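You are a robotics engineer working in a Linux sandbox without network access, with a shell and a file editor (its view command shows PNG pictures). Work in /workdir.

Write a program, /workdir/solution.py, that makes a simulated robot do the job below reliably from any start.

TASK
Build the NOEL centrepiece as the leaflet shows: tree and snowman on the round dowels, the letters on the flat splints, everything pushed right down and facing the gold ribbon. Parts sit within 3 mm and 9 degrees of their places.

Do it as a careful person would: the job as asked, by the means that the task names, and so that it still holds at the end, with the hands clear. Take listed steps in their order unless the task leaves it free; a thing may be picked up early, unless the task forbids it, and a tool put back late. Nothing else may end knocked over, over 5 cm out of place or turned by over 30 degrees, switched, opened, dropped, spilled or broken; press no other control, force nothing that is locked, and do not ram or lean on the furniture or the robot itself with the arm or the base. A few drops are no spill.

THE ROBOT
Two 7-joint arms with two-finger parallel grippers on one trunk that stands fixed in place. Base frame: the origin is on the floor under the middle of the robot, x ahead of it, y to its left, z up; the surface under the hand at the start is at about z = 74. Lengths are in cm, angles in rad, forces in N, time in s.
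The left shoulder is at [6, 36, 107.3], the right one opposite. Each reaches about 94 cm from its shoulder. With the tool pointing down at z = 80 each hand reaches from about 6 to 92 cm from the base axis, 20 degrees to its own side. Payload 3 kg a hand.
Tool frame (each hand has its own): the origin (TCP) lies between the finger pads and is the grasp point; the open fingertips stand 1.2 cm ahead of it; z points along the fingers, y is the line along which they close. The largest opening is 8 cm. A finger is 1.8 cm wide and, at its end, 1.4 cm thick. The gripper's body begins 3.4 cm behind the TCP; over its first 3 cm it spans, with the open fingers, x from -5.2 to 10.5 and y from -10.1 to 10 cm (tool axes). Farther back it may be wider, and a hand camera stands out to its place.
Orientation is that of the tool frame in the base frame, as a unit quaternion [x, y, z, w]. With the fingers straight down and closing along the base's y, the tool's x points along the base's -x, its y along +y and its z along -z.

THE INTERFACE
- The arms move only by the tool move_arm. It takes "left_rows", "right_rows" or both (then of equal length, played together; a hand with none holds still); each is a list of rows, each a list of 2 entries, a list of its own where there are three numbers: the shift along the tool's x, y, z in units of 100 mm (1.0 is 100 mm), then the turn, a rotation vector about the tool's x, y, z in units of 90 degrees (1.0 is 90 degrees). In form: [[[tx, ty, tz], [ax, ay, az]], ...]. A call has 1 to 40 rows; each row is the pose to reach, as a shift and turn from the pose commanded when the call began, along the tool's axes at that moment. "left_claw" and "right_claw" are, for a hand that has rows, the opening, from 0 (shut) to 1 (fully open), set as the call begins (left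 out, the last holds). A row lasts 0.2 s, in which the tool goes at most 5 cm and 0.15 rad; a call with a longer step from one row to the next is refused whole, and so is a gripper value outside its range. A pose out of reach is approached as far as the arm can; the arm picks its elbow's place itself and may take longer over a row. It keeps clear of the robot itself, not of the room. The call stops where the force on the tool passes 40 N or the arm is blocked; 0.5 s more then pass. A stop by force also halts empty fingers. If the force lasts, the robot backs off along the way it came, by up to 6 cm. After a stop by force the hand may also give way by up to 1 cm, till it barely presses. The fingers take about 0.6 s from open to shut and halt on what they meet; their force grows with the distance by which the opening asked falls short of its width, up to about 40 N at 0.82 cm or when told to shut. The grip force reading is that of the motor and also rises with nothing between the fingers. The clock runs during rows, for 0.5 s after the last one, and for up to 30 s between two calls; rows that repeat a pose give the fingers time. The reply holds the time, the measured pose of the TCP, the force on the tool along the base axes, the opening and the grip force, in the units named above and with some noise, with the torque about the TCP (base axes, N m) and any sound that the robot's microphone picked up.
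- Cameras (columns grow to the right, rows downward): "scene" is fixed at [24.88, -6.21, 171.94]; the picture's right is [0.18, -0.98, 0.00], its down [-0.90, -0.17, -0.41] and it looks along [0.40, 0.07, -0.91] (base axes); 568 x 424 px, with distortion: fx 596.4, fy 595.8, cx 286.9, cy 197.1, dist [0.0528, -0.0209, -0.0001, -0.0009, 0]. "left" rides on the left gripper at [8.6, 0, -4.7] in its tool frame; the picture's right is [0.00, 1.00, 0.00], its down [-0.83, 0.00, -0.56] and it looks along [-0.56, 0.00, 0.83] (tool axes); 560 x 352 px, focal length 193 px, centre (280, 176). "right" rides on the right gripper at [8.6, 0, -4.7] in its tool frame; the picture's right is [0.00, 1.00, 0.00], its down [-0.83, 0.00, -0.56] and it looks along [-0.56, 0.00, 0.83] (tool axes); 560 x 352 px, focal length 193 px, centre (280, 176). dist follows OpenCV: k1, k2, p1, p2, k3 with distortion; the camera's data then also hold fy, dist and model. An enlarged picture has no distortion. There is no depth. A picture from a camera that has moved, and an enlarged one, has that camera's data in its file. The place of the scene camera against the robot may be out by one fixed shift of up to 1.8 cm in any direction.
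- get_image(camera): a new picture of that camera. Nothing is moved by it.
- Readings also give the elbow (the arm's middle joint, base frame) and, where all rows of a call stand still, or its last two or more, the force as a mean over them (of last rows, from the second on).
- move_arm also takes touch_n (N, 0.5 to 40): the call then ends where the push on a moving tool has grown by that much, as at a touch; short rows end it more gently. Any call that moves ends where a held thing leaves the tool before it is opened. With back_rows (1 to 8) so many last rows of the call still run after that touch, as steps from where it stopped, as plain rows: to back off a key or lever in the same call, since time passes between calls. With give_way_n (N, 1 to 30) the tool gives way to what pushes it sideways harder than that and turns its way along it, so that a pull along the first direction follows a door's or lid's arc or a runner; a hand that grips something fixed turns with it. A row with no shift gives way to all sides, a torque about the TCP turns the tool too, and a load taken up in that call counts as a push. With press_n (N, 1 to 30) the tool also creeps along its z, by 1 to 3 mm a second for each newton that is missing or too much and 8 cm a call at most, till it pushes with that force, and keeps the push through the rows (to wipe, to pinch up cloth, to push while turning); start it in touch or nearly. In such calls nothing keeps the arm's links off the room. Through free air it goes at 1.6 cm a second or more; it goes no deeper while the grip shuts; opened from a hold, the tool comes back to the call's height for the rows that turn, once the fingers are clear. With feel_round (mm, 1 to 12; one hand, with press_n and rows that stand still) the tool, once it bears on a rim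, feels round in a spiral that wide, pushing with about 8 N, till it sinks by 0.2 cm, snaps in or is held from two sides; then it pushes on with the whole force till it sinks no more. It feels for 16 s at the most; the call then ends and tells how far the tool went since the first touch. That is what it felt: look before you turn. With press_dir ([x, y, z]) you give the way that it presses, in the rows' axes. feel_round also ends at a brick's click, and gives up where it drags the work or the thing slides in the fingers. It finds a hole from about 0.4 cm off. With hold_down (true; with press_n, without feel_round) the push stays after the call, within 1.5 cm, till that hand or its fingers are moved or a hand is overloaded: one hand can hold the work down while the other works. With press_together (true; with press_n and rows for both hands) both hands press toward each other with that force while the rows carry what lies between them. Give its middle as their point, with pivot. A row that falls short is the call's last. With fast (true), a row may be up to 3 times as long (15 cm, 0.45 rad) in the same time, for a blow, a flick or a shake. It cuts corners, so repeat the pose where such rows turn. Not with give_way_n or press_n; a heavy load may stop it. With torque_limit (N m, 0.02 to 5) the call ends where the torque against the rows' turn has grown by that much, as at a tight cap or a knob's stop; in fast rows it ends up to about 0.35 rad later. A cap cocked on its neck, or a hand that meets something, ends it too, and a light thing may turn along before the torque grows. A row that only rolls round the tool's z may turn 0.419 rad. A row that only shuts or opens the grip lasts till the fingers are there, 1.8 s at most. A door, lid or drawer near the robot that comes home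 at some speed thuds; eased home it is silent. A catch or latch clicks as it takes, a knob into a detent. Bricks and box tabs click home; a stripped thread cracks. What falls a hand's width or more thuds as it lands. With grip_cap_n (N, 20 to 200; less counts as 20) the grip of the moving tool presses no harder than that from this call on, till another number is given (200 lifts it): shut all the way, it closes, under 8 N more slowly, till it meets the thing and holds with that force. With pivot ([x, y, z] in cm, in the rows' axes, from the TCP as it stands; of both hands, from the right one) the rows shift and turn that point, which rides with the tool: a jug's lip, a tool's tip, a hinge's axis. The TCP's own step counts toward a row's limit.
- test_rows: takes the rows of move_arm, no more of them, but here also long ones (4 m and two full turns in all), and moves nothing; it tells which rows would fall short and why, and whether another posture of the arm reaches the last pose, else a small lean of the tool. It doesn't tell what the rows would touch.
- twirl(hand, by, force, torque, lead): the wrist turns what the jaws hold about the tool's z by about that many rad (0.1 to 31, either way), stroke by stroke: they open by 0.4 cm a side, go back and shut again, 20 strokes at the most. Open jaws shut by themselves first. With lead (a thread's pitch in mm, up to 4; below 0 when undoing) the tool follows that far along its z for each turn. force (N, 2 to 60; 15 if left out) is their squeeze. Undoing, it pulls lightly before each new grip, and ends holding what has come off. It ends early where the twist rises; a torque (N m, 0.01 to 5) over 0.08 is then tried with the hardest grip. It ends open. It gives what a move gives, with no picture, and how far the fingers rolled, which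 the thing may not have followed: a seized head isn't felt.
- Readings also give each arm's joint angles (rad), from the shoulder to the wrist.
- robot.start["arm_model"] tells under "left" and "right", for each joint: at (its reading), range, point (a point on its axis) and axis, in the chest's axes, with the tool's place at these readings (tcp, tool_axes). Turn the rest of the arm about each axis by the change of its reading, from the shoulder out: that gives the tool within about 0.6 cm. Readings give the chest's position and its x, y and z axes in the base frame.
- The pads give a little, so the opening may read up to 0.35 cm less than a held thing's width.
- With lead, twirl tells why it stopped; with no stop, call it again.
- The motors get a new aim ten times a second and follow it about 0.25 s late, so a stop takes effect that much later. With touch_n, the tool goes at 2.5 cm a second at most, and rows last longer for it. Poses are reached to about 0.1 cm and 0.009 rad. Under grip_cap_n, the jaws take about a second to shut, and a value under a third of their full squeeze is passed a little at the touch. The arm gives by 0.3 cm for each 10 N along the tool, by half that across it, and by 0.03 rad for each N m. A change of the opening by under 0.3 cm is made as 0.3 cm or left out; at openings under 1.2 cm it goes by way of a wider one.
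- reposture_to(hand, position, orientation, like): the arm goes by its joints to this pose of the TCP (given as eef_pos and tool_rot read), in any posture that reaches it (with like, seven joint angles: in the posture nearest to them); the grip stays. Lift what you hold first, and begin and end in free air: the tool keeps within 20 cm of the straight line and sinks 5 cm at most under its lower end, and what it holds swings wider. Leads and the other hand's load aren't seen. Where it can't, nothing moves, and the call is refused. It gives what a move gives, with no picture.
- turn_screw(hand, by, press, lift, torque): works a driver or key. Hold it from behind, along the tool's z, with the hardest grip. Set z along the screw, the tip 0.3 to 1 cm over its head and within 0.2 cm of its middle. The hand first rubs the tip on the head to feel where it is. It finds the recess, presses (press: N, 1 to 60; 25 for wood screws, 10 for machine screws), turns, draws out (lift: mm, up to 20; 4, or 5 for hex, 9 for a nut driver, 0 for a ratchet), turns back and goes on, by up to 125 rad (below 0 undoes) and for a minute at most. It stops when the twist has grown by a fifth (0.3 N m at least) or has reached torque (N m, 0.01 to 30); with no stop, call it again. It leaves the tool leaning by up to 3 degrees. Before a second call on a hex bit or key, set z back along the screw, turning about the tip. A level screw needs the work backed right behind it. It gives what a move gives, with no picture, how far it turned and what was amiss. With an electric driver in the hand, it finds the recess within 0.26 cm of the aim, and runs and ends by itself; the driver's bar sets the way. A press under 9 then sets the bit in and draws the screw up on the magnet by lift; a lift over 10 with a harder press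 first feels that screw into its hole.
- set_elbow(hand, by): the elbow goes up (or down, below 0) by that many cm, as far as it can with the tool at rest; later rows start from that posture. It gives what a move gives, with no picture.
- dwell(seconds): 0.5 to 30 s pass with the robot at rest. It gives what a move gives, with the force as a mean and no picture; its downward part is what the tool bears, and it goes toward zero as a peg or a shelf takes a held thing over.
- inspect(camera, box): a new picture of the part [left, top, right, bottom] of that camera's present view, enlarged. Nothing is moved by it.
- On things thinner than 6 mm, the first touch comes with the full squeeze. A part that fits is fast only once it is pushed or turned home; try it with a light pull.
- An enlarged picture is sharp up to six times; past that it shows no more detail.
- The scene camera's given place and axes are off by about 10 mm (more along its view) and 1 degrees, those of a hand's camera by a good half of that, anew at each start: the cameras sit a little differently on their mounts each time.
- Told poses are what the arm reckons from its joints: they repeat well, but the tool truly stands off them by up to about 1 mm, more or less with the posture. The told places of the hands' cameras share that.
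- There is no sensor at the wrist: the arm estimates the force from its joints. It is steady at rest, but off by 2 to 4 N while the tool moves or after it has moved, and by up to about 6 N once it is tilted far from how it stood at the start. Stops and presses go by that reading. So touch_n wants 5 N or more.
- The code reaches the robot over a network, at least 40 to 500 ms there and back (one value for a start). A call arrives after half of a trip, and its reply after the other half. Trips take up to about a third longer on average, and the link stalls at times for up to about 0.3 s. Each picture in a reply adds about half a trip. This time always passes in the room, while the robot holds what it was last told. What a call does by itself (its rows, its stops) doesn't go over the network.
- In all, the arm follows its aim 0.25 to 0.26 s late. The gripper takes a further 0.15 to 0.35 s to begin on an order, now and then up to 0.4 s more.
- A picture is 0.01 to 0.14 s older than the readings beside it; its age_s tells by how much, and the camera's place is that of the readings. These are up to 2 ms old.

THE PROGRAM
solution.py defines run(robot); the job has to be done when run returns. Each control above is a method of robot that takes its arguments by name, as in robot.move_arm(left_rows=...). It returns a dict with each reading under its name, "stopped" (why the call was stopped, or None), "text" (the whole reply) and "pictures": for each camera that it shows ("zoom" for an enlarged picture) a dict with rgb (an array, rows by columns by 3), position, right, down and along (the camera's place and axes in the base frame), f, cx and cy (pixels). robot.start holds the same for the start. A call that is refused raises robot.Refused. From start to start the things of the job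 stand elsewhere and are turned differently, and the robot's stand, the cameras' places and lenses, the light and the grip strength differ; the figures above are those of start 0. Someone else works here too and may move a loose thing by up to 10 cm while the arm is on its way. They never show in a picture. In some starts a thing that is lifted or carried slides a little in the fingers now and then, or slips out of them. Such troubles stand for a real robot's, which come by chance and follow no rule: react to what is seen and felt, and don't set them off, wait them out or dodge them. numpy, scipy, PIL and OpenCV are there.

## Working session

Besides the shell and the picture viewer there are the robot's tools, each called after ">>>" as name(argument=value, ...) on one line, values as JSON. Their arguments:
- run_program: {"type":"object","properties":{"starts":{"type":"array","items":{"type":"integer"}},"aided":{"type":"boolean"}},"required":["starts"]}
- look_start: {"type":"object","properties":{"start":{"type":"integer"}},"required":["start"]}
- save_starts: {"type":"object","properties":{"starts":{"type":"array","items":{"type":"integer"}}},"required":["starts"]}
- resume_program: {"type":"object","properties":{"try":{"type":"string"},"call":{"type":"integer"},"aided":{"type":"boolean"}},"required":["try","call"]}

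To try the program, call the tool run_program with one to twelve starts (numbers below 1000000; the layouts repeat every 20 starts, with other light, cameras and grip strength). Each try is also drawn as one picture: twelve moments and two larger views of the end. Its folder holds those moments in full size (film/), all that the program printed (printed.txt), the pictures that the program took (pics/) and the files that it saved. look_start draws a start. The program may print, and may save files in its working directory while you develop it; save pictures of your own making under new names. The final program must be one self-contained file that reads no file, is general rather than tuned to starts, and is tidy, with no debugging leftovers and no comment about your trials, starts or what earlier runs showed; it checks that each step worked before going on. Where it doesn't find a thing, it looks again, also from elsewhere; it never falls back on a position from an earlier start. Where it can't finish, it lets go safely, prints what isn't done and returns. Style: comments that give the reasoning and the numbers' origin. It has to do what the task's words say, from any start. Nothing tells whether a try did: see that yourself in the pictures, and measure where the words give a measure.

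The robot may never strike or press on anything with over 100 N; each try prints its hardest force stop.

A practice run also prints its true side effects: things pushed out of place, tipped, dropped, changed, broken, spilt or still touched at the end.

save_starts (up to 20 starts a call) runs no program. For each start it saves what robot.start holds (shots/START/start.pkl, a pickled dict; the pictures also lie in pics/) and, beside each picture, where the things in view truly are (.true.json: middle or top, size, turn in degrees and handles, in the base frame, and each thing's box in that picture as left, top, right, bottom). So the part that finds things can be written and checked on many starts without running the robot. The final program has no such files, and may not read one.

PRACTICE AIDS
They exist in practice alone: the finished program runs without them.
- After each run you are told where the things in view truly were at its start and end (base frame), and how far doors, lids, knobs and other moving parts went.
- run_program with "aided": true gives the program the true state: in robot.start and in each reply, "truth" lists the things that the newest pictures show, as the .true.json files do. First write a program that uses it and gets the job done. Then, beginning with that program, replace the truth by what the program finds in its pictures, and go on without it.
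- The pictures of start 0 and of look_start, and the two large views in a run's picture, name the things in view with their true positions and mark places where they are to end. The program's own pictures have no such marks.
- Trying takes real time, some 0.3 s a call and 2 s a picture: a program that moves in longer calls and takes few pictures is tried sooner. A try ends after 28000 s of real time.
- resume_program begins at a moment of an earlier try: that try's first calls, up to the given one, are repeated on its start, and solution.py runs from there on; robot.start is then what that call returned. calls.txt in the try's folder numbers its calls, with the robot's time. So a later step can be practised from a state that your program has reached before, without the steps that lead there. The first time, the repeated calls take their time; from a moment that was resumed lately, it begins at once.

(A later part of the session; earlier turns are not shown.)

```bash
cd /workdir; cat dev/src/c_view.py dev/src/c_wsearch.py
```

```text
# ---------------------------------------------------------------- pictures


class View:
    """A hand camera's picture with the camera's pose."""

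    def __init__(self, data, arm):
        told = pose(data["position"], np.array([data["right"], data["down"], data["along"]]).T)
        self.tool = squared(told @ inverse(MOUNT))
        self.camera = self.tool @ arm.mount
        self.f, self.middle = data["f"], np.array([data["cx"], data["cy"]])
        self.rgb = data["rgb"]
        self.height, self.width = self.rgb.shape[:2]
        self.opening, self.load, self.gains = arm.width, arm.load, arm.gains
        self.blurs, self.maps = {}, {}

    def project(self, points):
        seen = (np.asarray(points) - self.camera[:3, 3]) @ self.camera[:3, :3]
        return self.f * seen[..., :2] / np.maximum(seen[..., 2:], 0.5) + self.middle

    def scale(self, points):
        """Pixels per cm at points."""
        return self.f / np.maximum((points - self.camera[:3, 3]) @ self.camera[:3, 2], 0.5)

    def inside(self, pixels, border=1):
        return ((pixels >= border) & (pixels <= (self.width - 1 - border, self.height - 1 - border))).all(-1)

    def colours(self, blur):
        """The picture with the plinth's white as (1, 1, 1), blurred by about that many pixels."""
        level = max(round(2 * np.log2(blur)), -1)
        if level not in self.blurs:
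            self.blurs[level] = cv2.GaussianBlur(self.rgb * self.gains.astype(np.float32), (0, 0), 2 ** (level / 2))
        return self.blurs[level]

    def paint_maps(self, paint, tolerance):
        """Where the paint shows, and where its edges run for each of eight directions of their
        normals, smeared by the tolerance in pixels."""
        size = 2 * int(np.ceil(tolerance)) + 1
        if (paint, size) not in self.maps:
            colours = self.colours(1)
            painted = likeness(colours, list(PAINTS).index(paint))
            dx, dy = (cv2.Sobel(colours, -1, *order, scale=0.25) for order in ((1, 0), (0, 1)))
            xx, xy, yy = (dx * dx).sum(2), (dx * dy).sum(2), (dy * dy).sum(2)
            contrast = np.sqrt(xx + yy) / (colours.max(2) + 0.15)
            strength = contrast / (contrast + 0.06) * (contrast > 0.025) * cv2.dilate(painted, np.ones((5, 5)))
            direction = np.arctan2(2 * xy, xx - yy)  # twice the normal's angle
            edges = [strength * np.maximum(np.cos(direction - k * np.pi / 4), 0) ** 2 for k in range(8)]
            edges = [cv2.blur(cv2.dilate(np.uint8(255 * edge), np.ones((size - 2,) * 2)), (size,) * 2) for edge in edges]
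            self.maps[paint, size] = np.uint8(255 * painted), np.array(edges)
        return self.maps[paint, size]

    def nearest(self, points):
        """Row and column indexes of the pixels that show the points."""
        pixels = (self.project(points) + 0.5).astype(np.int32)
        return np.clip(pixels[..., 1], 0, self.height - 1), np.clip(pixels[..., 0], 0, self.width - 1)


def sample(image, pixels):
    """Bilinear lookup of an array of pixel places."""
    flat = np.asarray(pixels, np.float32).reshape(-1, 2)
    padded = np.pad(flat, ((0, -len(flat) % 1024), (0, 0))).reshape(-1, 1024, 2)
    values = cv2.remap(image, padded, None, cv2.INTER_LINEAR, borderMode=cv2.BORDER_REPLICATE)
    return values.reshape(-1, *image.shape[2:])[:len(flat)].reshape(*pixels.shape[:-1], *image.shape[2:])


def stitch(quarters):
    """One picture from four. Each has its own exposure, so they are evened out at the seams."""
    def beside(left, right):
        ratio = np.median((right[:, 0].sum(1) + 1) / (left[:, -1].sum(1) + 1)) ** 0.5
        return np.hstack([left * ratio, right / ratio]).astype(np.float32)

    upper, lower = (beside(*pair).swapaxes(0, 1) for pair in np.float32(quarters).reshape(2, 2, *quarters[0].shape))
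    return np.ascontiguousarray(beside(upper, lower).swapaxes(0, 1))


def likeness(colours, paints):
    """From 0 to 1, how well colours fit paints (indexes into PAINTS)."""
    logs = np.log(colours + 0.03)
    traits = np.stack([logs[..., 0] - logs[..., 1], logs[..., 2] - logs[..., 1], colours.max(-1)], -1)
    margin = np.minimum(traits - PAINT_BOXES[paints, 0], PAINT_BOXES[paints, 1] - traits)
    return np.clip(1 + margin / np.float32((0.15, 0.15, 0.1)), 0, 1).prod(-1)


# ---------------------------------------------------------------- fitting a shape to pictures


def outline(shape, placed, view, others=()):
    """The edge samples of a shape that a view shows: their indexes, which are creases, their
    places, pixels and outward normals in the picture. Others are (shape, pose) pairs that may hide it."""
    eye = view.camera[:3, 3]
    index, crease = shape.visible(apply(np.linalg.inv(placed), eye))
    points = apply(placed, shape.points[index])
    pixels = view.project(points)
    keep = view.inside(pixels, 4)
    middle = apply(placed, shape.middle) - eye
    for other, where in others:
        apart = np.linalg.norm(np.cross(unit(middle), apply(where, other.middle) - eye))
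        if apart < shape.radius + other.radius:
            back = inverse(where)
            keep &= ~other.hides(apply(back, eye), apply(back @ placed, shape.lifted[index]))
    index, crease, points, pixels = index[keep], crease[keep], points[keep], pixels[keep]
    along = view.project(points + 0.01 * shape.tangents[index] @ placed[:3, :3].T) - pixels
    normals = along[:, ::-1] * (1, -1) / np.maximum(np.linalg.norm(along, axis=1), 1e-9)[:, None]
    out = view.project(points + 0.01 * shape.outward[index] @ placed[:3, :3].T) - pixels
    return index, crease, points, pixels, normals * np.where(np.sum(out * normals, 1) < 0, -1, 1)[:, None]


def find_edges(view, pixels, normals, paints, crease, reach):
    """For each sample, the offset in pixels to the best edge within reach (pixels) along its
    normal that has the sample's paint on its inner side, and how sure that edge is (0 to 1)."""
    step = max(reach / 8, 0.75)
    count = max(int(np.ceil(reach / step)), 3)
    lines = pixels[:, None] + normals[:, None] * step * np.arange(-count - 4, count + 5)[:, None]
    image, aside = view.colours(0.8 * step), (normals[:, ::-1] * (1, -1))[:, None] * 1.5 * step
    colours = sample(image, np.stack([lines - aside, lines, lines + aside])).mean(0)
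    fits = likeness(colours, paints[:, None])
    slope = np.linalg.norm(colours[:, 4:-2] - colours[:, 2:-4], axis=2)
    before, peak, after = slope[:, :-2], slope[:, 1:-1], slope[:, 2:]
    inner, outer = np.maximum(fits[:, :-8], fits[:, 2:-6]), fits[:, 8:]
    contrast = peak / (colours[:, 4:-4].max(2) + 0.15)
    sure = np.clip((contrast - 0.012) / 0.04, 0, 1) * inner * ((peak >= before) & (peak > after))
    sure *= np.where(crease[:, None], outer, 1)
    places = np.arange(-count, count + 1)
    merit = sure * np.minimum(contrast, 0.3) ** 0.5 * np.where(crease[:, None], 1, 1 - 0.6 * outer)
    best = np.argmax(merit * np.exp(-(places / count) ** 2), 1)
    before, peak, after, sure = (a[np.arange(len(best)), best] for a in (before, peak, after, sure))
    fraction = np.clip(0.5 * (after - before) / np.maximum(2 * peak - before - after, 1e-6), -0.5, 0.5)
    return (places[best] + fraction) * step, sure


def squashed(view, factor):
    """Foam in the grip shows scaled along the closing line: that map of space."""
    return view.tool @ np.diag([1, factor, 1, 1]) @ inverse(view.tool)


def fit(shape, guess, views, others=(), reaches=(0.4, 0.25, 0.12, 0.08), spread=(1, 1, 1, 0.5, 0.5, 0.5),
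        axes=np.eye(3), pivot=None, squash=(1, 1e-4), slack=0.06):
    """Moves a shape from a guessed pose until its edges lie on those in the views, searching
    within each of the reaches (cm) in turn. The guess is trusted to the spread: shifts of the pivot
    along, and turns about, the axes. Squash is the guess and spread of a held part's scaling.
    Each view may be out of place by the slack, as the arm's error changes with its posture.
    Returns the pose, the share of the edges that were found (0 to 1), and their length in cm."""
    pivot = shape.middle if pivot is None else pivot
    spread = np.r_[spread, squash[1], [slack] * 3 * len(views)]
    basis = linalg.block_diag(axes, axes, np.eye(len(spread) - 6)) * spread
    total, placed = np.zeros(len(spread)), guess  # the total is in spreads
    for reach in (*reaches, None):
        rows, misses, weights, found, seen = [], [], [], 0, 0
        centre, changes = apply(placed, pivot), basis @ total
        for view, column in zip(views, itertools.count(7, 3)):
            warp = pose(changes[column:column + 3]) @ squashed(view, squash[0] + changes[6])
            index, crease, points, pixels, normals = outline(shape, warp @ placed, view, [*others, *in_the_way(view, shape)])
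            if len(index) < 4:
                continue
            scale = view.scale(points)
            offsets, sure = find_edges(view, pixels, normals, shape.paints[index], crease,
                                       (reach or 0.08) * np.median(scale))
            # The direction in space in which a sample has to move to cross its edge fastest.
            across = np.c_[normals, -np.sum(normals * (pixels - view.middle), 1) / view.f] @ view.camera[:3, :3].T
            pulled, closing, plain = across @ warp[:3, :3], view.tool[:3, 1], apply(placed, shape.points[index])
            rows.append(np.zeros((len(index), len(spread))))
            rows[-1][:, :6] = np.c_[pulled, np.cross(plain - centre, pulled)]
            rows[-1][:, 6] = (across @ closing) * ((plain - view.tool[:3, 3]) @ closing)
            rows[-1][:, column:column + 3] = across
            misses.append(offsets / scale)
            lengths = shape.lengths[index] * np.where(crease, 0.5, 1)
            # An edge is good to 0.2 mm and half a pixel; each cm of it counts as one measurement.
            noise = np.hypot(0.02, 0.5 / scale)
            weights.append(np.c_[sure * lengths / noise ** 2, np.hypot(1.5 * noise, 0.3 * (reach or 0))])
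            found += np.sum(sure * lengths * np.exp(-(misses[-1] / noise / 2.2) ** 2))
            seen += lengths.sum()
        if not rows:
            return guess, 0, 0
        if reach is None:
            return squared(placed), found / seen, seen
        rows, misses, (weights, widths) = np.vstack(rows) @ basis, np.concatenate(misses), np.vstack(weights).T
        step = np.zeros(len(spread))
        for widening in (3, 2, 1.3, 1, 1):
            robust = weights / (1 + ((misses - rows @ step) / (widening * widths)) ** 2) ** 2
            step = np.linalg.solve(rows.T * robust @ rows + np.eye(len(step)), rows.T * robust @ misses - total)
        total += step
        change = basis @ step
        placed = pose(centre + change[:3], turn(change[3:6])) @ pose(-centre) @ placed
# ---------------------------------------------------------------- searching for a shape


def best_views(views, point, count=5):
    """The views that show a point largest."""
    return sorted((v for v in views if v.inside(v.project(point), 15) and v.scale(point) < v.f / 6),
                  key=lambda v: -v.scale(point))[:count]


def turns_about_z(axes, count, span=2 * np.pi):
    return [turn(EZ * span * k / count) @ axes for k in range(count)]


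def painted_cells(paint, cells, views, cell):
    """Those ground cells near which most views agree that something of this paint stands."""
    standing = np.zeros(len(cells), bool)
    for height in (0.3, 1.0, 2.0):
        points, votes, seeing = cells + EZ * height, 0, 0
        for view in views:
            sees = view.inside(view.project(points))
            votes = votes + sees * view.paint_maps(paint, 2.5)[0][view.nearest(points)] / 255
            seeing = seeing + sees
        standing |= (votes > 0.55 * seeing) & (votes > 1.2)
    near = KDTree(cells[standing]).query(cells, distance_upper_bound=5 * cell)[0] if standing.any() else np.inf
    return cells[np.isfinite(near) & np.ones(len(cells), bool)]


def search(shape, stances, cells, views, count=6, tile=6.0, tolerance=2.5):
    """The poses, among the stances (axes) set down on the cells, whose outlines lie best on
    edges of the shape's paint. Within a tile the outline is taken to be the same."""
    found = []
    tiles = np.unique(cells[:, :2] // tile, axis=0, return_inverse=True)[1].ravel()
    for group in (cells[tiles == k] for k in np.unique(tiles)):
        centre = group.mean(0)
        chosen = best_views(views, centre + EZ)
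        for axes in stances if len(chosen) > 1 else ():
            middle = axes @ shape.middle
            placed = pose(centre - (*middle[:2], (shape.corners @ axes[2]).min()), axes)
            body = apply(placed, 0.8 * shape.skin[::max(len(shape.skin) // 12, 1)] + 0.2 * shape.middle)
            scores = []
            for view in chosen:
                index, _, points, _, normals = outline(shape, placed, view)
                keep = np.flatnonzero(shape.paints[index] == list(PAINTS).index(shape.paint))
                if len(keep) > 10:
                    keep = keep[np.linspace(0, len(keep) - 1, 48).astype(int)]
                    painted, edges = view.paint_maps(shape.paint, tolerance)
                    directions = np.round(np.arctan2(normals[keep, 1], normals[keep, 0]) * 8 / np.pi).astype(int) % 8
                    shifts = (group - centre)[:, None]
                    scores.append(edges[(directions, *view.nearest(points[keep] + shifts))].mean(1)
                                  * (0.3 + painted[view.nearest(body + shifts)].mean(1) / 255))
            if len(scores) > 1:
                score = np.sum(scores, 0) / (len(scores) + 0.3)
                found.append((score.max(), shifted(placed, group[score.argmax()] - centre)))
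    kept = []
    for _, placed in sorted(found, key=lambda entry: -entry[0]):
        if all(np.linalg.norm(apply(placed, shape.middle) - apply(other, shape.middle)) > 0.8
               or gap(placed, other)[1] > 0.7 for other in kept):
            kept.append(placed)
            if len(kept) == count:
                break
    return kept


def turn_ball(shape, placed, views, others=()):
    """A ball's outline says nothing of its turn: this is the turn that puts its bore, beads and
    nose on spots of their paints."""
    ball = shape.pieces[0].middle
    spots = [(paint, middle, 0.35) for paint, middle, *_ in shape.marks]
    spots += [("orange", piece.middle, -0.2) for piece in shape.pieces[1:]]
    heights = np.linspace(1, -1, 300)
    ups = np.c_[np.sqrt(1 - heights ** 2) * np.cos(2.4 * np.arange(300)),
                np.sqrt(1 - heights ** 2) * np.sin(2.4 * np.arange(300)), heights]  # an even spiral
    choices = np.array([turn(swing(EZ, up)) for up in ups])[:, None] @ np.array(turns_about_z(np.eye(3), 48))
    choices = choices.reshape(-1, 3, 3)
    centre, score = apply(placed, ball), 0.3 * (choices[:, 2, 2] > 0.999)  # most often it stands
    for view in views:
        scale, eye = view.scale(centre), view.camera[:3, 3]
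        fine, coarse = view.colours(0.05 * scale), view.colours(0.4 * scale)
        contrast = np.clip(np.linalg.norm(fine - coarse, axis=2) / (coarse.max(2) + 0.1) / 0.3 - 0.2, 0, 1)
        contrast *= fine.min(2) < coarse.min(2)
        for paint, middle, facing in spots:
            shown = cv2.GaussianBlur(likeness(fine, list(PAINTS).index(paint)) * contrast, (0, 0), 0.15 * scale)
            arms = choices @ (middle - ball)
            sees = arms @ unit(eye - centre) > facing * np.linalg.norm(middle - ball)
            for other, where in others:
                if other.hides(apply(inverse(where), eye), apply(inverse(where), centre[None]))[0]:
                    sees &= False
            score = score + sees * (np.minimum(2 * shown[view.nearest(centre + arms)], 1) - 0.15)
    return pose(centre, choices[score.argmax()]) @ pose(-ball)
```

```bash
cd /workdir; cat dev/src/d_arm.py dev/src/d_hand.py dev/src/f_plan.py
```

```text
# ---------------------------------------------------------------- the arms

DOWN = np.diag([-1.0, 1.0, -1.0])  # fingers straight down, closing along the base's y
# A hand camera in its tool frame, from the robot's data. Columns: right, down, along.
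MOUNT = pose((8.58, 0, -4.63), np.array([[0, 1, 0], [-0.8268, 0, -0.5625], [-0.5625, 0, 0.8268]]).T)
CAMERA_F, CAMERA_SIZE = 193.4, (560, 352)
FULL_OPENING = 8.0
UNTWISTED = [0, -0.8, 0, 2.65, 0, 1.3, 0]  # joint angles with the hand pointing down near the shoulder

Load = namedtuple("Load", "part grip pose")  # what a hand holds, how, and its pose in the tool frame


class Mishap(Exception):
    """A step did not go as planned."""


def tool_pose(place, yaw=0.0, lean=(0, 0, 0)):
    """The tool pointing down, turned by yaw about the vertical, then leaned by a rotation vector."""
    return pose(place, turn(lean) @ turn(EZ * yaw) @ DOWN)


def yaw_and_lean(tool):
    lean = swing(-EZ, tool[:3, 2])
    flat = turn(-lean) @ tool[:3, :3] @ DOWN
    return np.arctan2(flat[1, 0], flat[0, 0]), lean


class Arm:
    """One arm with its camera. Rows are relative to the commanded pose, which no reading
    gives, so that pose is tracked here as the aim."""

    def __init__(self, robot, name, both):
        self.robot, self.name, self.both = robot, name, both
        self.side = 1 if name == "left" else -1
        self.shoulder = np.array([6.0, 36.0 * self.side, 107.3])
        self.mount, self.gains = MOUNT, np.ones(3)  # the camera's true mount and white, once calibrated
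        self.trim = np.eye(4)  # from the TCP's reading to the TCP that goes with the camera's told place
        self.load = None
        self.read(robot.start)
        self.aim = self.measured

    def read(self, reply):
        axes = Rotation.from_quat(reply[self.name + "_tool_rot"]).as_matrix()
        self.measured = pose(reply[self.name + "_eef_pos"], axes) @ self.trim
        self.joints = np.array(reply[self.name + "_joint angles"])
        self.force = np.array(reply[self.name + "_contact_force"])
        self.width, self.squeeze = reply[self.name + "_gripper_width"], reply[self.name + "_grasp_force"]

    def wrist_yaw(self, tool):
        """The tool's yaw, unwrapped to what the last joint can reach, and the margin to that
        joint's stops. The joint reads about the yaw less the bearing from the shoulder, and
        runs from -3.65 to 2.08 rad (mirrored in the two arms)."""
        away = tool[:3, 3] - self.shoulder
        middle = np.arctan2(away[1], away[0]) - self.side * 0.785
        off = wrap(yaw_and_lean(tool)[0] - middle)
        return middle + off, 2.86 - abs(off)

    def stretch(self, tool):
        """How far the wrist is from the shoulder. By the arm's model it lies 21 cm behind the TCP
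        and 8.8 cm off the tool's axis, on the arm's side."""
        away = apply(tool, EZ * -21) - self.shoulder
        return np.hypot(away @ tool[:3, 2], np.linalg.norm(np.cross(away, tool[:3, 2])) - 8.8)

    def strain(self, tool):
        """A cost for leaning the tool and for nearing a joint's stop. The elbow is straight at a stretch
        of 72 cm and shut at 21; there the arm swings into a posture that reaches less."""
        margin, lean, stretch = self.wrist_yaw(tool)[1], np.arccos(np.clip(-tool[2, 2], -1, 1)), self.stretch(tool)
        if margin < 0.1 or lean > 1.1 or not 23 < stretch < 70:
            return np.inf
        return (2 * max(0.5 - margin, 0) - 0.02 * margin + 0.1 * max(stretch - 60, 28 - stretch, 0) + 0.01 * stretch
                + 1.5 * lean ** 2)

    def between(self, start, goals, step=4.0, turn_step=0.13):
        """Poses on straight lines from start through the goals, turning the way round that the wrist allows."""
        poses = []
        for a, b in zip([start, *goals], goals):
            ends = np.array([(*p[:3, 3], self.wrist_yaw(p)[0], *yaw_and_lean(p)[1]) for p in (a, b)])
            change = ends[1] - ends[0]
            angle = abs(change[3]) + np.linalg.norm(change[4:])
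            count = int(np.ceil(max(np.linalg.norm(change[:3]) / step, angle / turn_step, 1e-6)))
            poses += [tool_pose(v[:3], v[3], v[4:]) for v in np.linspace(*ends, count + 1)[1:]]
        return poses

    def rows(self, poses):
        steps = (self.trim @ inverse(self.aim) @ p @ inverse(self.trim) for p in poses)
        return {self.name + "_rows": [[list(step[:3, 3] / 10), list(rotvec_of(step) / (np.pi / 2))] for step in steps]}

    def reaches(self, *goals):
        """Whether the arm can follow straight lines through the goals."""
        if min(map(self.stretch, self.between(self.aim, goals, 3, 0.3))) < min(22.5, self.stretch(self.aim)):
            return False
        try:
            return "fall short" not in self.robot.test_rows(**self.rows(self.between(self.aim, goals, 20, 0.7)))["text"]
        except self.robot.Refused:
            return False

    def twisted(self):
        """Where the upper arm passes the vertical, the joints at its two ends may wind up against each other."""
        return abs(self.joints[2]) > 0.8

    def untwist(self, goal):
        """Goes to a pose in free air by the joints, with the elbow up."""
        told = goal @ inverse(self.trim)
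        try:
            reply = self.robot.reposture_to(hand=self.name, position=list(told[:3, 3]), like=UNTWISTED,
                                            orientation=list(Rotation.from_matrix(told[:3, :3]).as_quat()))
        except self.robot.Refused:
            return
        for arm in self.both:
            arm.read(reply)
            arm.aim = arm.measured

    def play(self, poses, **options):
        """One call through the poses. Returns why it stopped, or None."""
        try:
            reply = self.robot.move_arm(**self.rows(poses), **options)
        except self.robot.Refused as refusal:
            raise Mishap(f"a move was refused ({refusal})")
        for arm in self.both:
            arm.read(reply)
            # After a stop, and at rest in free air, the commanded pose is the measured one.
            if reply["stopped"] or gap(poses[0], poses[-1])[0] > 2 and "touch_n" not in options:
                arm.aim = arm.measured
            elif arm is self:
                arm.aim = poses[-1]
        distance, angle = gap(poses[-1], self.measured)
        return reply["stopped"] or ("the arm fell short" if distance > 1 or angle > 0.05 else None)

    def attempt(self, *goals, step=4.0, opening=None, **options):
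        """Moves along straight lines through the goals. Returns why it stopped, or None."""
        if opening is not None:
            options[self.name + "_claw"] = float(opening / FULL_OPENING)
        poses = [*self.between(self.aim, goals, step), goals[-1]]  # the repeat lets it settle
        alarms = 0
        while poses:
            # A row's turn is a rotation vector from the call's first pose: keep it under half a turn.
            count = next((i for i, p in enumerate(poses[:40]) if gap(self.aim, p)[1] > 2.8), 40)
            why = self.play(poses[:count], **options)
            if not why:
                poses = poses[count:]
            elif "left the tool" in why and alarms < 3 and (not self.load or self.holds()):
                # Foam that settles in the jaws is reported as lost, too: go on from here.
                nearest = np.argmin([np.dot(gap(self.aim, p), (1, 10)) for p in poses[:count]])
                poses, alarms = self.between(self.aim, [*poses[nearest + 1:], poses[-1]], step), alarms + 1
            else:
                return why
        return None

    def move(self, *goals, **options):
        why = self.attempt(*goals, **options)
        if why:
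            raise Mishap(why)

    def wait(self):
        self.read(self.robot.dwell(seconds=0.5))

    def claw(self, opening, cap=200, rest=2):
        """Sets the fingers, which start up to 0.75 s late and take up to 1 s. Returns whether they
        came to rest for that many half seconds: on foam they overshoot and may hunt."""
        self.play([self.aim] * 4, **{self.name + "_claw": float(opening / FULL_OPENING)}, grip_cap_n=cap)
        widths = [self.width]
        for _ in range(3 * rest):
            self.wait()
            widths.append(self.width)
            if len(widths) > rest and np.ptp(widths[-rest - 1:]) < 0.08:
                return True
        return False

    def close(self, opening):
        """Closes to an opening, or shut with the least force. Returns whether the grip will last:
        fingers that rest wider than asked start to hunt later on, and lose what they hold."""
        if not opening:
            return self.claw(0, cap=20)
        return self.claw(opening, rest=5) and -0.3 < self.width - opening < 0.05

    def holds(self):
        """Whether the fingers press on something. Empty, they read under 0.3 N unless they are shut."""
        for _ in range(3):
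            if self.squeeze > 0.6 and self.width > 0.08:
                return True
            self.wait()
        return False

    def view(self, reply, camera):
        """The view in a reply. Hand and eye have to agree, so the readings are trimmed to it."""
        view = View(reply["pictures"][camera], self)
        change = inverse(self.measured) @ view.tool
        self.trim, self.aim, self.measured = squared(self.trim @ change), squared(self.aim @ change), view.tool
        return view

    def picture(self, points=None):
        """A picture, enlarged to the given points if there are any."""
        if points is None:
            return self.view(self.robot.get_image(camera=self.name), self.name)
        seen = apply(inverse(self.measured @ self.mount), points)
        size = np.array(CAMERA_SIZE, float)
        pixels = np.clip(CAMERA_F * seen[:, :2] / np.maximum(seen[:, 2:], 1) + size / 2, 0, size)
        low, high = pixels.min(0), pixels.max(0)
        half = size / 2 * np.clip(((high - low) / size).max(), 1 / 6, 1)  # sharp up to six times
        middle = np.clip((low + high) / 2, half, size - half)
        window = [int(round(v)) for v in (*(middle - half), *(middle + half))]
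        return self.view(self.robot.inspect(camera=self.name, box=window), "zoom")

    def panorama(self):
        """The camera's whole view at twice the size, from its four quarters."""
        width, height = CAMERA_SIZE[0] // 2, CAMERA_SIZE[1] // 2
        quarters = [self.robot.inspect(camera=self.name, box=[x, y, x + width, y + height])["pictures"]["zoom"]
                    for y in (0, height) for x in (0, width)]
        return View({**quarters[0], "rgb": stitch([quarter["rgb"] for quarter in quarters])}, self)
# ---------------------------------------------------------------- room for the hand

# One finger in the tool frame, its pad's face on y = 0: the tip, then the shank that flares out behind.
FINGER = Shape([("white", box((-0.92, -0.03, -0.9), (0.92, 1.48, 1.2))),
                ("white", np.vstack([box((-0.95, 0.6, -0.9), (0.95, 1.48, -0.89)),
                                     box((-1.1, 1.6, -3.6), (1.1, 2.8, -2.3))]))], spacing=0.15)
PAD_MIDDLE = 0.3  # ahead of the TCP
# The rest of the hand as it shows in the other hand's camera, grown by 2 mm: the palm's front and
# back, the box beside it, the camera's stalk, the camera and the wrist.
HAND_SKIN = np.vstack([Convex(corners).skin(spacing) for corners, spacing in (
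    (box((-2.5, -10.4, -6), (2.5, 10.4, -3.2)), 0.5), (box((-3.2, -10.4, -11), (3.2, 10.4, -5.8)), 0.7),
    (box((-5.4, -1.8, -8.2), (-2.5, 1.8, -4.4)), 0.5), (box((2, -0.9, -9.2), (8, 0.9, -4.8)), 0.5),
    (box((7.1, -2, -8.2), (11.5, 2, -3.4)), 0.5), (lathe([(5.7, -10.8), (7, -28)], 16), 1.0))])


def in_the_way(view, shape):
    """What the hand puts between its camera and a shape: its fingers and what they hold."""
    things = [(FINGER, pose(EY * side * view.opening / 2, turn(EZ * np.pi * (side < 0)))) for side in (1, -1)]
    if view.load and view.load.part.shape is not shape:
        things.append((view.load.part.shape, view.load.pose))
    return [(thing, view.tool @ where) for thing, where in things]


def hand_points(*openings):
    """Points all over the hand, with the fingers at each of the openings."""
    return np.vstack([HAND_SKIN] + [(FINGER.skin + EY * opening / 2) * (1, side, 1)
                                    for side in (1, -1) for opening in openings])


class Relief:
    """How high things stand over each cell of the table. The hand always comes and leaves straight
    down and up, so what is clear of this relief is clear on the way, too."""
    CELL, CORNER, SIZE = 0.125, np.array([10.0, -70.0]), np.array([880, 1120])

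    def __init__(self, things, floor):
        heights = np.full(self.SIZE, floor, np.float32)
        for shape, placed in things:
            for piece in shape.pieces:
                corners = self.cells(apply(placed, piece.corners))
                window = tuple(map(slice, corners.min(0), corners.max(0) + 1))
                places = np.moveaxis(np.mgrid[window], 0, -1) * self.CELL + self.CORNER - placed[:2, 3]
                normals = piece.normals @ placed[:3, :3].T
                slopes = np.where(np.abs(normals[:, 2]) < 1e-6, 1e-6, normals[:, 2])
                levels = placed[2, 3] - (places @ normals[:, :2].T + piece.offsets) / slopes
                top, bottom = levels[..., slopes > 0].min(-1), levels[..., slopes < 0].max(-1)
                heights[window] = np.maximum(heights[window], np.where(top > bottom, top, floor))
        self.grown = {0: heights}

    def cells(self, points):
        return np.clip(np.rint((points[..., :2] - self.CORNER) / self.CELL).astype(int), 0, self.SIZE - 1)

    def heights(self, points, berth=0):
        """The height of the highest thing within a berth of each point, seen from above."""
        if berth not in self.grown:
            size = 2 * round(berth / self.CELL) + 1
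            self.grown[berth] = cv2.dilate(self.grown[0], cv2.getStructuringElement(cv2.MORPH_ELLIPSE, (size, size)))
        return self.grown[berth][tuple(self.cells(points).T)]

    def rise(self, points, berth):
        """How far points have to be raised to be clear by a berth; below 0 if they are clear."""
        return (self.heights(points, berth) - points[:, 2]).max()
# ---------------------------------------------------------------- choosing a grip

# Start and goal are the part's poses. The hand opens to `opening`, and lets go `rise` over the goal.
Plan = namedtuple("Plan", "cost arm part grip opening start goal rise")
TOUCH, GAP = 0.25, 0.18  # the hand keeps at least this far from things: sideways, and over them
LET_GO = 0.3  # how far each finger opens past a part to let it go


def crowding(relief, points):
    """A cost for coming close to things."""
    return sum(cost for berth, cost in ((0.5, 1.0), (0.75, 0.4), (1.25, 0.2)) if relief.rise(points, berth) > 0)


class Planner:
    """Weighs the ways to take one part from one pose to another."""

    def __init__(self, bench, arms, part, *without):
        self.bench, self.arms, self.part = bench, arms, part
        self.around = bench.relief(part, *without)
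        self.hands, self.releases = {}, {}

    def hand(self, tool, *openings):
        if openings not in self.hands:
            self.hands[openings] = hand_points(*openings)
        return apply(tool, self.hands[openings])

    def grasps(self, start):
        """(cost, grip, opening) for each grip that has room with the part at a pose."""
        itself = Relief([(self.part.shape, start)], 0)
        for grip in self.part.grips:
            options = []
            for room, cost in ((0.7, 0), (0.4, 0.5)):
                opening = min(grip.width + 2 * room, FULL_OPENING)
                points = self.hand(start @ grip.tool, opening)
                closed = self.hand(start @ grip.tool, grip.width)
                if max(self.around.rise(points, TOUCH), self.around.rise(closed, 0), itself.rise(points, 0)) < -GAP:
                    options.append((grip.cost + cost + crowding(self.around, points), grip, opening))
            if options:
                yield min(options, key=lambda option: option[0])

    def release(self, tool, grip, slide):
        """The cost of letting go with the tool at a pose, how far it has to stay above it, and each arm's strain."""
        key = (np.round(tool, 2) + 0.0).tobytes(), grip.width, slide
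        if key not in self.releases:
            points = self.hand(tool, grip.width, grip.width + 2 * LET_GO)
            rise = max(self.around.rise(points, TOUCH) + GAP, 0)
            cost = 0.1 * rise + crowding(self.around, points + EZ * (rise + GAP)) if rise <= slide else np.inf
            self.releases[key] = cost, rise, [arm.strain(shifted(tool, EZ * rise)) for arm in self.arms]
        return self.releases[key]

    def plans(self, start, goals, slide=0.0):
        """The ways from a pose to any of the goals, the best first."""
        found = []
        for cost, grip, opening in self.grasps(start):
            for k, arm in enumerate(self.arms):
                taking = cost + arm.strain(start @ grip.tool)
                for goal in goals if taking < np.inf else ():
                    leaving, rise, strains = self.release(goal @ grip.tool, grip, slide)
                    if leaving + strains[k] < np.inf:
                        found.append(Plan(taking + leaving + strains[k], arm, self.part, grip, opening, start, goal, rise))
        return sorted(found, key=lambda plan: plan.cost)

    def to_seat(self, start):
        return self.plans(start, self.part.turns(self.bench.seat(self.part)), self.part.slide)

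    def free_spots(self, count=4):
        """Points on the board with the most room round them, near ones first, 5 cm apart or more."""
        bench = self.bench
        cells = apply(bench.frame, np.mgrid[-8:15:1.0, -34:35:1.0, BOARD_TOP:0:9].reshape(3, -1).T)
        vacant = np.uint8(self.around.grown[0] < cells[0, 2] + 0.1)
        room = cv2.distanceTransform(vacant, cv2.DIST_L2, 5)[tuple(self.around.cells(cells).T)] * Relief.CELL
        merit = np.minimum(room, 7) - 0.1 * np.linalg.norm(cells - self.part.place(), axis=1)
        spots = []
        for k in np.argsort(-merit):
            if room[k] > 4 and len(spots) < count and all(np.linalg.norm(cells[k] - spot) >= 5 for spot in spots):
                spots.append(cells[k])
        return spots

    def stood_on(self, spot):
        """The part standing on a spot, in eight turns."""
        return [pose(spot - axes @ (self.part.shape.middle * (1, 1, 0)), axes) for axes in turns_about_z(np.eye(3), 8)]
```

```bash
cd /workdir; cat dev/src/e_bench.py dev/hook_log.py
```

```text
# ---------------------------------------------------------------- what is on the table

UPRIGHT = [np.eye(3)]
LEANING = UPRIGHT + turns_about_z(turn(EX * 0.42), 8)  # a flat part may lie across the board's edge
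ANY_BEARING = np.arange(24) * np.pi / 12
ACROSS, ALONG = (np.pi / 2, -np.pi / 2), (0, np.pi)  # closing on a part's front and back, or on its sides
PITCHES = np.radians((0, 12, -12, 24, -24, 36, -36, 48, -48, 58, -58))
HOLE_DEPTH = 2.1

Grip = namedtuple("Grip", "tool width shut cost")  # the tool's pose in the part's frame


def grips(point, bearings, width, squash=None, cost=0.0, facing=0.0):
    """Ways to close across a width with the pads' middle at a point of a part. Foam is squashed
    by so much; without a squash the jaws shut with their least force. Facing is the cost of
    a camera that can't see the part's front."""
    found = []
    for bearing, pitch in itertools.product(bearings, PITCHES):
        axes = turn(EZ * bearing) @ turn(EY * pitch) @ DOWN
        found.append(Grip(pose(point - PAD_MIDDLE * axes[:, 2], axes), width, width - squash if squash else 0,
                          cost + facing * (1 - np.cos(bearing)) / 2))
    return found


class Thing:
    """Something to be found in the pictures. Its pose is None as long as that is unknown."""

    def __init__(self, name, shape, stances):
        self.name, self.shape, self.stances = name, shape, stances
        self.pose = self.last_place = None

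    def place(self):
        """Where its middle is, or was last."""
        return self.last_place if self.pose is None else apply(self.pose, self.shape.middle)

    def lose(self):
        self.last_place, self.pose = self.place(), None


class Part(Thing):
    """A piece of the kit. Its seat is in the plinth's frame, on a peg or in a hole. It fits in
    that many turns (symmetry), and may be let go that far over its seat to slide down (slide)."""

    def __init__(self, name, shape, stances, symmetry, holds, seat, peg=None, slide=0.0, foam=True):
        super().__init__(name, shape, stances)
        self.symmetry, self.grips, self.seat = symmetry, holds, np.asarray(seat, float)
        self.peg, self.slide, self.foam = peg, slide, foam
        self.height = shape.corners[:, 2].max()
        # How far it travels from its first touch of the peg or the hole to its seat.
        self.depth = peg.seat[2] + peg.height - self.seat[2] if peg else HOLE_DEPTH
        self.done = self.moved = False

    def turns(self, placed):
        """The poses that look the same as this one."""
        return [pose(placed[:3, 3], placed[:3, :3] @ axes) for axes in turns_about_z(np.eye(3), self.symmetry)]


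def tier(name, shape, level, dowel):
    # The pads have to reach the rim, which is only 0.7 high. A deep squash squeezes big round
    # parts out sideways, so these get about 3 N. The palm meets the dowel before the lower tiers
    # are down: once they are 1.5 cm on, they slide the rest.
    width = 2 * shape.corners[:, 0].max()
    squash = 0.85 if width > 3 else None
    holds = grips(EZ * 1.2, ANY_BEARING, width, squash) + grips(EZ * 1.45, ANY_BEARING, width, squash, 0.5)
    return Part(name, shape, LEANING, 24, holds, HOLES[0] + EZ * level, dowel, slide=7.3 - level)


def letter(name, shape, symmetry, splint, tops, side):
    """A letter is held on its faces near one of its tops, or on its sides: (middle, height, width)."""
    holds = [grip for u in tops for z in (5.3, 5.8) for grip in grips((0, -u, z), ACROSS, 2.0, 0.25, 0.2 * abs(u) + z - 5.3)]
    holds += grips((0, -side[0], side[1]), ALONG, side[2], 1.1 if side[2] > 3 else 0.22, 0.6)
    stances = turns_about_z(np.eye(3), 30 // symmetry, 2 * np.pi / symmetry)
    return Part(name, shape, stances, symmetry, holds, splint.seat + EZ * HOLE_DEPTH, splint)


def kit():
    """The parts in the leaflet's order. Among the splints and the letters that is free: the palm
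    has no room beside the snowman, so the splint and the letter there are held by their sides,
    which needs an empty rack for the one and no neighbour for the other."""
    dowels = [Part(f"the {name}'s dowel", DOWEL, [], 24, grips(EZ * 8.8, ANY_BEARING, 0.6),
                   hole - EZ * HOLE_DEPTH, slide=0.5, foam=False) for name, hole in zip(("tree", "snowman"), HOLES)]
    splint_holds = grips(EZ * 3.0, ACROSS, 0.3) + grips(EZ * 3.0, ALONG, 0.8, cost=0.8)
    n, o, e, l = (Part(f"the {name}'s splint", SPLINT, [], 2, splint_holds, hole - EZ * HOLE_DEPTH, slide=0.6, foam=False)
                  for name, hole in zip("NOEL", HOLES[2:]))
    tiers = [tier(f"the {size} tier", shape, 2 * k, dowels[0])
             for k, (size, shape) in enumerate(zip(("largest", "large", "small", "smallest"), TIERS))]
    star_holds = [grip for y, z in ((0, 3.2), (0, 3.7), (0.7, 3.4), (-0.7, 3.4))
                  for grip in grips((0, y, z), ACROSS, 1.0, cost=abs(y) + z - 3.2)]
    clear_of_nose = [bearing for bearing in ANY_BEARING if abs(np.sin(bearing)) < 0.72]
    return [*dowels, *tiers,
            Part("the star", STAR, turns_about_z(np.eye(3), 12, np.pi), 2, star_holds,
                 HOLES[0] + EZ * 8, dowels[0], foam=False),
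            Part("the body", BODY, UPRIGHT, 1, grips(EZ * 2.25, ANY_BEARING, 5.0, 1.0, facing=0.8),
                 HOLES[1], dowels[1], slide=4.0),
            Part("the head", HEAD, UPRIGHT, 1, grips(EZ * 1.75, clear_of_nose, 3.9, 1.0, facing=0.8),
                 HOLES[1] + EZ * 4.5, dowels[1], slide=0.5),
            Part("the hat", HAT, LEANING, 24, grips(EZ * 1.4, ANY_BEARING, 2.22) + grips(EZ * 1.7, ANY_BEARING, 2.22, cost=0.3),
                 HOLES[1] + EZ * 8, dowels[1]),
            o, n, e, l,
            letter("the N", LETTER_N, 1, n, (0, 3.6), (1.8, 5.0, 5.1)),
            letter("the L", LETTER_L, 1, l, (-1.4,), (-1.4, 5.2, 1.6)),
            letter("the O", LETTER_O, 2, o, (0, -0.8, 0.8), (0, 4.0, 5.1)),
            letter("the E", LETTER_E, 1, e, (0, -1.35, 1.35), (0, 5.3, 4.5))]


def overlap(a, b):
    """Whether two (shape, pose) pairs claim the same room."""
    (one, here), (other, there) = a, b
    if np.linalg.norm(apply(here, one.middle) - apply(there, other.middle)) > one.radius + other.radius:
        return False
    return other.holds(apply(inverse(there) @ here, one.core)) or one.holds(apply(inverse(here) @ there, other.core))


class Bench:
    """Where everything stands, as last seen."""
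    CELL = 0.3
    SURE = 0.45  # a shape is there if this share of its edges shows; chance gives up to about a third

    def __init__(self, plinth):
        self.frame = pose(plinth[:3, 3], turn(EZ * yaw_of(plinth)))
        self.parts = kit()
        self.leaflet = Thing("the leaflet", LEAFLET, [turn(EZ * yaw) for yaw in np.radians(np.arange(-21, 22, 1.5))])
        stances = turns_about_z(np.eye(3), 18, np.pi)
        # Each rack with what it holds and where.
        self.racks = [(Thing("the dowels' rack", DOWEL_RACK, stances), DOWEL, (1.92, -1.92)),
                      (Thing("the splints' rack", SPLINT_RACK, stances), SPLINT, (-3.9, -1.3, 1.3, 3.9))]
        self.things = [self.leaflet, *(rack for rack, _, _ in self.racks), *self.parts]

    def solids(self, *but):
        """The shape and pose of all that is known."""
        return [(BOARD, self.frame), (PLINTH, self.frame)] + [
            (thing.shape, thing.pose) for thing in self.things if thing.pose is not None and thing not in but]

    def relief(self, *but):
        return Relief(self.solids(*but), self.frame[2, 3] + TABLE_TOP)

    def cells(self, low, high, cell):
        """Points on the table, the board and the plinth, in a rectangle of the plinth's frame."""
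        grid = np.mgrid[low[0]:high[0]:cell, low[1]:high[1]:cell].reshape(2, -1).T
        off_board, off_plinth = np.max(np.abs(grid - (3, 0)) - (15, 38), 1), np.max(np.abs(grid) - (6.2, 12.8), 1)
        levels = ((TABLE_TOP, off_board > -1), (BOARD_TOP, (off_board < 1) & (off_plinth > 0)), (0, off_plinth < 1))
        return apply(self.frame, np.vstack([np.insert(grid[where], 2, z, 1) for z, where in levels]))

    def seat(self, part):
        return self.frame @ pose(part.seat)

    def loose_near(self, part, distance):
        """The parts near one that stand free on the table."""
        return [other for other in self.parts if other.stances and not other.done and other is not part
                and other.pose is not None and np.linalg.norm(other.place() - part.place()) < distance]

    def threaded(self, part):
        """Whether a part is on its peg or in its hole."""
        x, y, z = apply(inverse(self.frame), part.pose[:3, 3]) - part.seat
        return np.hypot(x, y) < 0.7 and -0.5 < z < part.depth - 0.2 and tilt_of(part.pose) < 0.35

    def fit(self, thing, guess, views, **options):
        return fit(thing.shape, guess, views, self.solids(thing, self.leaflet)[1:], **options)

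    def candidates(self, thing, cells, views):
        """Scored poses for a thing that clash with nothing known."""
        found = []
        for guess in search(thing.shape, thing.stances, cells, views):
            chosen = best_views(views, apply(guess, thing.shape.middle))
            placed, score, seen = self.fit(thing, guess, chosen, spread=(0.5, 0.5, 0.5, 0.2, 0.2, 0.2))
            if (score > self.SURE and seen > 3 * thing.shape.radius
                    and not any(overlap((thing.shape, placed), solid) for solid in self.solids())):
                found.append((score, thing, placed))
        return found

    def find_leaflet(self, views):
        cells = self.cells((24, -20), (44, 20), 0.5)
        fits = [fit(LEAFLET, guess, views, reaches=(1, 0.6, 0.3, 0.2), spread=(1, 1, 0.1, 0.005, 0.005, 0.05))
                for guess in search(LEAFLET, self.leaflet.stances, cells, views, tile=40)]
        placed, score, _ = max(fits, key=lambda entry: entry[1], default=(None, 0, 0))
        if score > self.SURE:
            self.leaflet.pose = placed

    def find_in_racks(self, views):
        for rack, shape, places in self.racks:
            sticks = [part for part in self.parts if part.shape is shape]
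            for stick, y in zip(sticks, places if rack.pose is not None else ()):
                if stick.pose is None and stick.last_place is None:
                    guess = rack.pose @ pose((0, y, 0))
                    placed, score, _ = self.fit(stick, guess, best_views(views, apply(guess, shape.middle)),
                                                spread=(0.1, 0.1, 0.1, 0.04, 0.04, 0.05), pivot=np.zeros(3))
                    if score > 0.8 * self.SURE:  # wood shows poorly against its rack
                        stick.pose = placed

    def find(self, views):
        """Looks for all that is missing. A small letter or tier also fits on a bigger one, so things of
        one paint are shared out among their candidates together."""
        if self.leaflet.pose is None:
            self.find_leaflet(views)
        missing = [thing for thing in self.things[1:] if thing.pose is None and thing.stances]
        ground = self.cells((-18, -50), (32, 50), self.CELL)
        for paint in dict.fromkeys(thing.shape.paint for thing in missing):
            cells = painted_cells(paint, ground, views, self.CELL)
            options = [self.candidates(thing, cells, views) for thing in missing if thing.shape.paint == paint]
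            shares = ([entry for entry in share if entry] for share in itertools.product(*([*o, None] for o in options)))
            for share in sorted(shares, key=lambda share: -sum(entry[0] for entry in share)):
                if not any(overlap((a.shape, here), (b.shape, there))
                           for (_, a, here), (_, b, there) in itertools.combinations(share, 2)):
                    for _, thing, placed in share:
                        thing.pose = placed
                    break
        for thing in (thing for thing in missing if thing.pose is not None):
            chosen = best_views(views, thing.place())
            if thing.shape.paint == "white":
                thing.pose = turn_ball(thing.shape, thing.pose, chosen, self.solids(thing))
            thing.pose = self.settled(thing, self.fit(thing, thing.pose, chosen, reaches=(0.25, 0.15, 0.1),
                                                      spread=(0.2, 0.2, 0.2, 0.1, 0.1, 0.1))[0])
        self.find_in_racks(views)

    @staticmethod
    def settled(thing, placed):
        """A thing that seems to lean by under 7 degrees stands upright."""
        if tilt_of(placed) > 0.12:
            return placed
        return pose(apply(placed, thing.shape.middle), turn(EZ * yaw_of(placed))) @ pose(-thing.shape.middle)

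    def refit(self, thing, views, close=True):
        """Fits a thing where it last stood. Returns whether it is there; one that is hidden is taken to be."""
        placed, score, seen = self.fit(thing, thing.pose, views, spread=(0.3, 0.3, 0.07, 0.03, 0.03, 0.1), slack=0.02)
        if seen > 2 * thing.shape.radius:
            if score < 0.75 * self.SURE:
                thing.lose()
            elif close or gap(placed, thing.pose)[0] > 0.3:
                thing.pose = placed
        return thing.pose is not None

    def faults(self, part, placed):
        """What is wrong with a part's pose, by the task's 3 mm and 9 degrees less what a fit may be out."""
        off = apply(inverse(self.frame), apply(placed, part.shape.middle)) - part.seat - part.shape.middle
        turned = min(abs(wrap(yaw_of(p) - yaw_of(self.frame))) for p in part.turns(placed)) if part.symmetry < 3 else 0
        return [text for text, wrong in (("not pushed down", abs(off[2]) > 0.3), ("off its place", np.hypot(*off[:2]) > 0.45),
                                         ("turned", turned > 0.11), ("leaning", tilt_of(placed) > 0.14)) if wrong]
# ---- dev hook: logging
import pickle, time, os, traceback
np.set_printoptions(precision=2,suppress=True,linewidth=200)
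LOG=open('log.txt','w'); ST=dict(t=0,calls=0,n=0,truth=[]); FITS=[]; RT={}
def log(*a): print('%4d %5.0f'%(ST['calls'],ST['t']),*a,file=LOG,flush=True)
class Spy:
    def __init__(s,r): s.r=r; s.start=r.start; s.Refused=r.Refused
    def __getattr__(s,k):
        f=getattr(s.r,k)
        def g(**kw):
            ST['calls']+=1
            t0=time.time(); r=f(**kw); e=RT.setdefault(k,[0,0]); e[0]+=1; e[1]+=time.time()-t0
            ST['t']=r.get('time_s',ST['t'])
            if r.get('truth'): ST['truth']=r['truth']
            if k=='move_arm':
                n='left' if 'left_rows' in kw else 'right'
                tail=[l for l in r['text'].split('\n') if 'heard' in l or 'sound' in l]
                if r['stopped'] or tail: log('   STOP',(r['stopped'] or '').split(';')[0][11:],tail,r[n+'_eef_pos'],r[n+'_contact_force'])
            if k=='test_rows' and 'short' in r['text']: log('   test',r['text'][:5],r['text'].split('(',1)[-1][:110])
            return r
        return g
def draw(shape,placed,view,others=(),warp=np.eye(4)):
    img=np.ascontiguousarray(np.uint8(np.clip(view.rgb,0,255)))
    index,crease,points,pixels,normals=outline(shape,warp@placed,view,[*others,*in_the_way(view,shape)])
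    if len(index)<2: return img
    off,sure=find_edges(view,pixels,normals,shape.paints[index],crease,0.08*np.median(view.scale(points)))
    for p,s in zip(pixels,sure):
        cv2.circle(img,tuple(int(round(x)) for x in p*16),24,(0,255,255) if s>0.5 else (255,0,255),-1,cv2.LINE_AA,4)
    return img
_bfit=Bench.fit
def bfit(self,thing,guess,views,**o):
    r=_bfit(self,thing,guess,views,**o); FITS.append((thing,guess,views,o,r,self.solids(thing,self.leaflet)[1:])); return r
Bench.fit=bfit
def dump(tag,thing):
    F=[f for f in FITS if f[0] is thing]
    if not F: return ''
    thing,guess,views,o,(X,sc,seen),others=max(F,key=lambda f:f[4][1]); ST['n']+=1
    name='%03d_%s_%s'%(ST['n'],tag,thing.name[4:].replace("'s ",'_').replace(' ','_'))
    os.makedirs('ov',exist_ok=True)
    if views: cv2.imwrite('ov/'+name+'.jpg',np.hstack([draw(thing.shape,X,v,others,squashed(v,o.get('squash',(1,))[0])) for v in views[:2]])[...,::-1])
    pickle.dump(dict(guess=guess,X=X,o=o,thing=thing.name,others=[(t.name,t.pose) for t in JOB[0].bench.things if t.pose is not None and t is not thing],frame=JOB[0].bench.frame,
        views=[dict(tool=v.tool,camera=v.camera,f=v.f,middle=v.middle,jpg=cv2.imencode('.png',np.uint8(np.clip(v.rgb,0,255)))[1],opening=v.opening,gains=v.gains,load=v.load and (v.load.part.name,v.load.pose)) for v in views]),open('ov/'+name+'.pkl','wb'))
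    d=apply(X,thing.shape.middle)-apply(guess,thing.shape.middle)
    return '[%d] sc %.2f seen %.0f d %s r %s n%d'%(ST['n'],sc,seen,d,np.degrees(rotvec_of(X@inverse(guess))).round(1),len(F))
def wrapm(cls,name,after=None,before=None):
    f=getattr(cls,name)
    def g(self,*a,**k):
        if before: before(self,*a,**k)
        try: r=f(self,*a,**k)
        except Mishap as e:
            if after: after(self,'MISHAP',*a,**k)
            log('  MISHAP',name,e); raise
        if after: after(self,r,*a,**k)
        return r
    setattr(cls,name,g)
def pl(s,r,poses,**o):
    if r and 'short' in r: log('   play',r,'miss %.2f %.3f'%gap(poses[-1],s.measured),'trim',s.trim[:3,3])
wrapm(Arm,'play',pl)
def clear(*a,**k): FITS.clear()
def say(p):
    g=p.grip.tool; y,l=yaw_and_lean(p.goal@g); y0,l0=yaw_and_lean(p.start@g)
    return f"{p.part.name} {p.arm.name} cost {p.cost:.2f} w {p.grip.width:.1f} open {p.opening:.1f} at {(g[:3,3]+.3*g[:3,2]).round(1)} from {p.part.place().round(1)} yaw {np.degrees(y0):.0f} to {p.goal[:3,3].round(1)} yaw {np.degrees(y):.0f} lean {np.degrees(l[:2]).round()} rise {p.rise:.2f}"
def ih(s,r,arm,*a):
    if not isinstance(r,str): LAST['held']=r
    rel='' if isinstance(r,str) else 'rel %s %s'%(((r@arm.load.grip.tool)@pose(EZ*.3))[:3,3]-EZ*.3,np.degrees(rotvec_of(r@arm.load.grip.tool)).round(1))
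    log('   hand w',arm.width,'N',arm.squeeze,rel,dump('hand',arm.load.part).split(' d ')[0],'n',len(FITS),'z %.2f'%arm.measured[2,3],'F',arm.force)
wrapm(Job,'in_hand',ih,clear)
wrapm(Job,'sight',lambda s,r,arm,part,h: log('   sight',r if isinstance(r,str) else r-apply(s.bench.frame,part.seat+EZ*part.depth),dump('peg',part.peg) if part.peg else ''),clear)
wrapm(Job,'examine',lambda s,r,arm,part: log('  examine',part.name,'' if part.pose is None else (apply(inverse(s.bench.frame),part.place())-part.seat-part.shape.middle,'yaw %.1f tilt %.1f'%(np.degrees(yaw_of(part.pose)),np.degrees(tilt_of(part.pose)))),dump('exam',part).split(' d ')[0]),clear)
wrapm(Job,'pick',None,lambda s,p: log('PICK',say(p),'q',p.arm.joints))
LAST={}
wrapm(Job,'sink',lambda s,r,arm,e,t,w: log('   sink',w,r,'' if isinstance(r,str) else 'foot %s'%((arm.measured@LAST['held']-e)[:3,3])))
wrapm(Job,'adjust',None,lambda s,p: log('ADJUST',say(p)))
wrapm(Job,'let_go',None,lambda s,arm,pl: log('   let go w',arm.width,arm.squeeze,'F',arm.force,'foot',(arm.measured@LAST.get('held',np.eye(4))-pl)[:3,3]))
wrapm(Arm,'close',lambda s,r,o: log('   close %.2f'%o,r,s.width,s.squeeze))
wrapm(Arm,'untwist',lambda s,r,g: log('   untwist',s.name,s.joints))
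wrapm(Job,'next_step',lambda s,r,p: time.process_time()-LAST['c']>8 and log('   planned in %.0f'%(time.process_time()-LAST['c'])),lambda s,p: LAST.update(c=time.process_time()))
wrapm(Job,'pick'); wrapm(Job,'insert'); wrapm(Job,'set_down')
wrapm(Job,'calibrate',lambda s,r,arm,p: log('calib',arm.name,r if r is None or isinstance(r,str) else r[:3,3]))
def rf(s,r,thing,views,close=True):
    if close or not r: log('   refit',thing.name,r,dump('refit',thing))
wrapm(Bench,'refit',rf,clear)
def fnd(s,r,views):
    log('find: missing',[t.name for t in s.things if t.pose is None],'found',[(t.name,t.place().round(1).tolist(),round(np.degrees(tilt_of(t.pose)))) for t in ST['miss'] if t.pose is not None] if len(ST['miss'])<6 else '','cpu %.0f'%(time.process_time()-ST['c']))
    if len(ST['miss'])<6 or any(t.pose is None for t in s.things):
        ST['n']+=1; os.makedirs('ov',exist_ok=True)
        pickle.dump(dict(missing=[t.name for t in ST['miss']],poses=[t.pose for t in s.things],done=[p.done for p in s.parts],frame=s.frame,views=[dict(tool=v.tool,camera=v.camera,f=v.f,middle=v.middle,jpg=cv2.imencode('.jpg',np.uint8(np.clip(v.rgb,0,255)),[1,97])[1],opening=v.opening,gains=v.gains,load=None) for v in views]),open('ov/%03d_find.pkl'%ST['n'],'wb'))
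    FITS.clear()
def fnd0(s,views): ST['miss']=[t for t in s.things if t.pose is None]; ST['c']=time.process_time()
wrapm(Bench,'find',fnd,fnd0)
def checkpoint(s,part):
    pickle.dump(dict(frame=s.bench.frame,poses=[t.pose for t in s.bench.things],done=[p.done for p in s.bench.parts],arms=[(a.mount,a.gains,a.trim,a.aim) for a in s.arms],call=ST['calls']),open('state_%02d.pkl'%s.bench.parts.index(part),'wb'))
    log('== BUILD',s.bench.parts.index(part),part.name)
wrapm(Job,'build',None,checkpoint)
JOB=[]
def run(robot):
    job=Job(Spy(robot)); JOB.append(job); t0=time.time()
    if robot.start['time_s']>1:
        S=pickle.load(open(open('/workdir/dev/resume.txt').read().strip(),'rb'))
        ST['calls']=S['call']
        def prepare():
            job.bench=Bench(S['frame'])
            for t,p in zip(job.bench.things,S['poses']): t.pose=p
            for t,d in zip(job.bench.parts,S['done']): t.done=d
            for a,v in zip(job.arms,S['arms']): a.mount,a.gains,a.trim,a.aim=v; a.read(robot.start)
        job.prepare=prepare
    job.work()
    log('END cpu %.0f real %.0f'%(time.process_time(),time.time()-t0),{k:(v[0],round(v[1])) for k,v in RT.items()})
```

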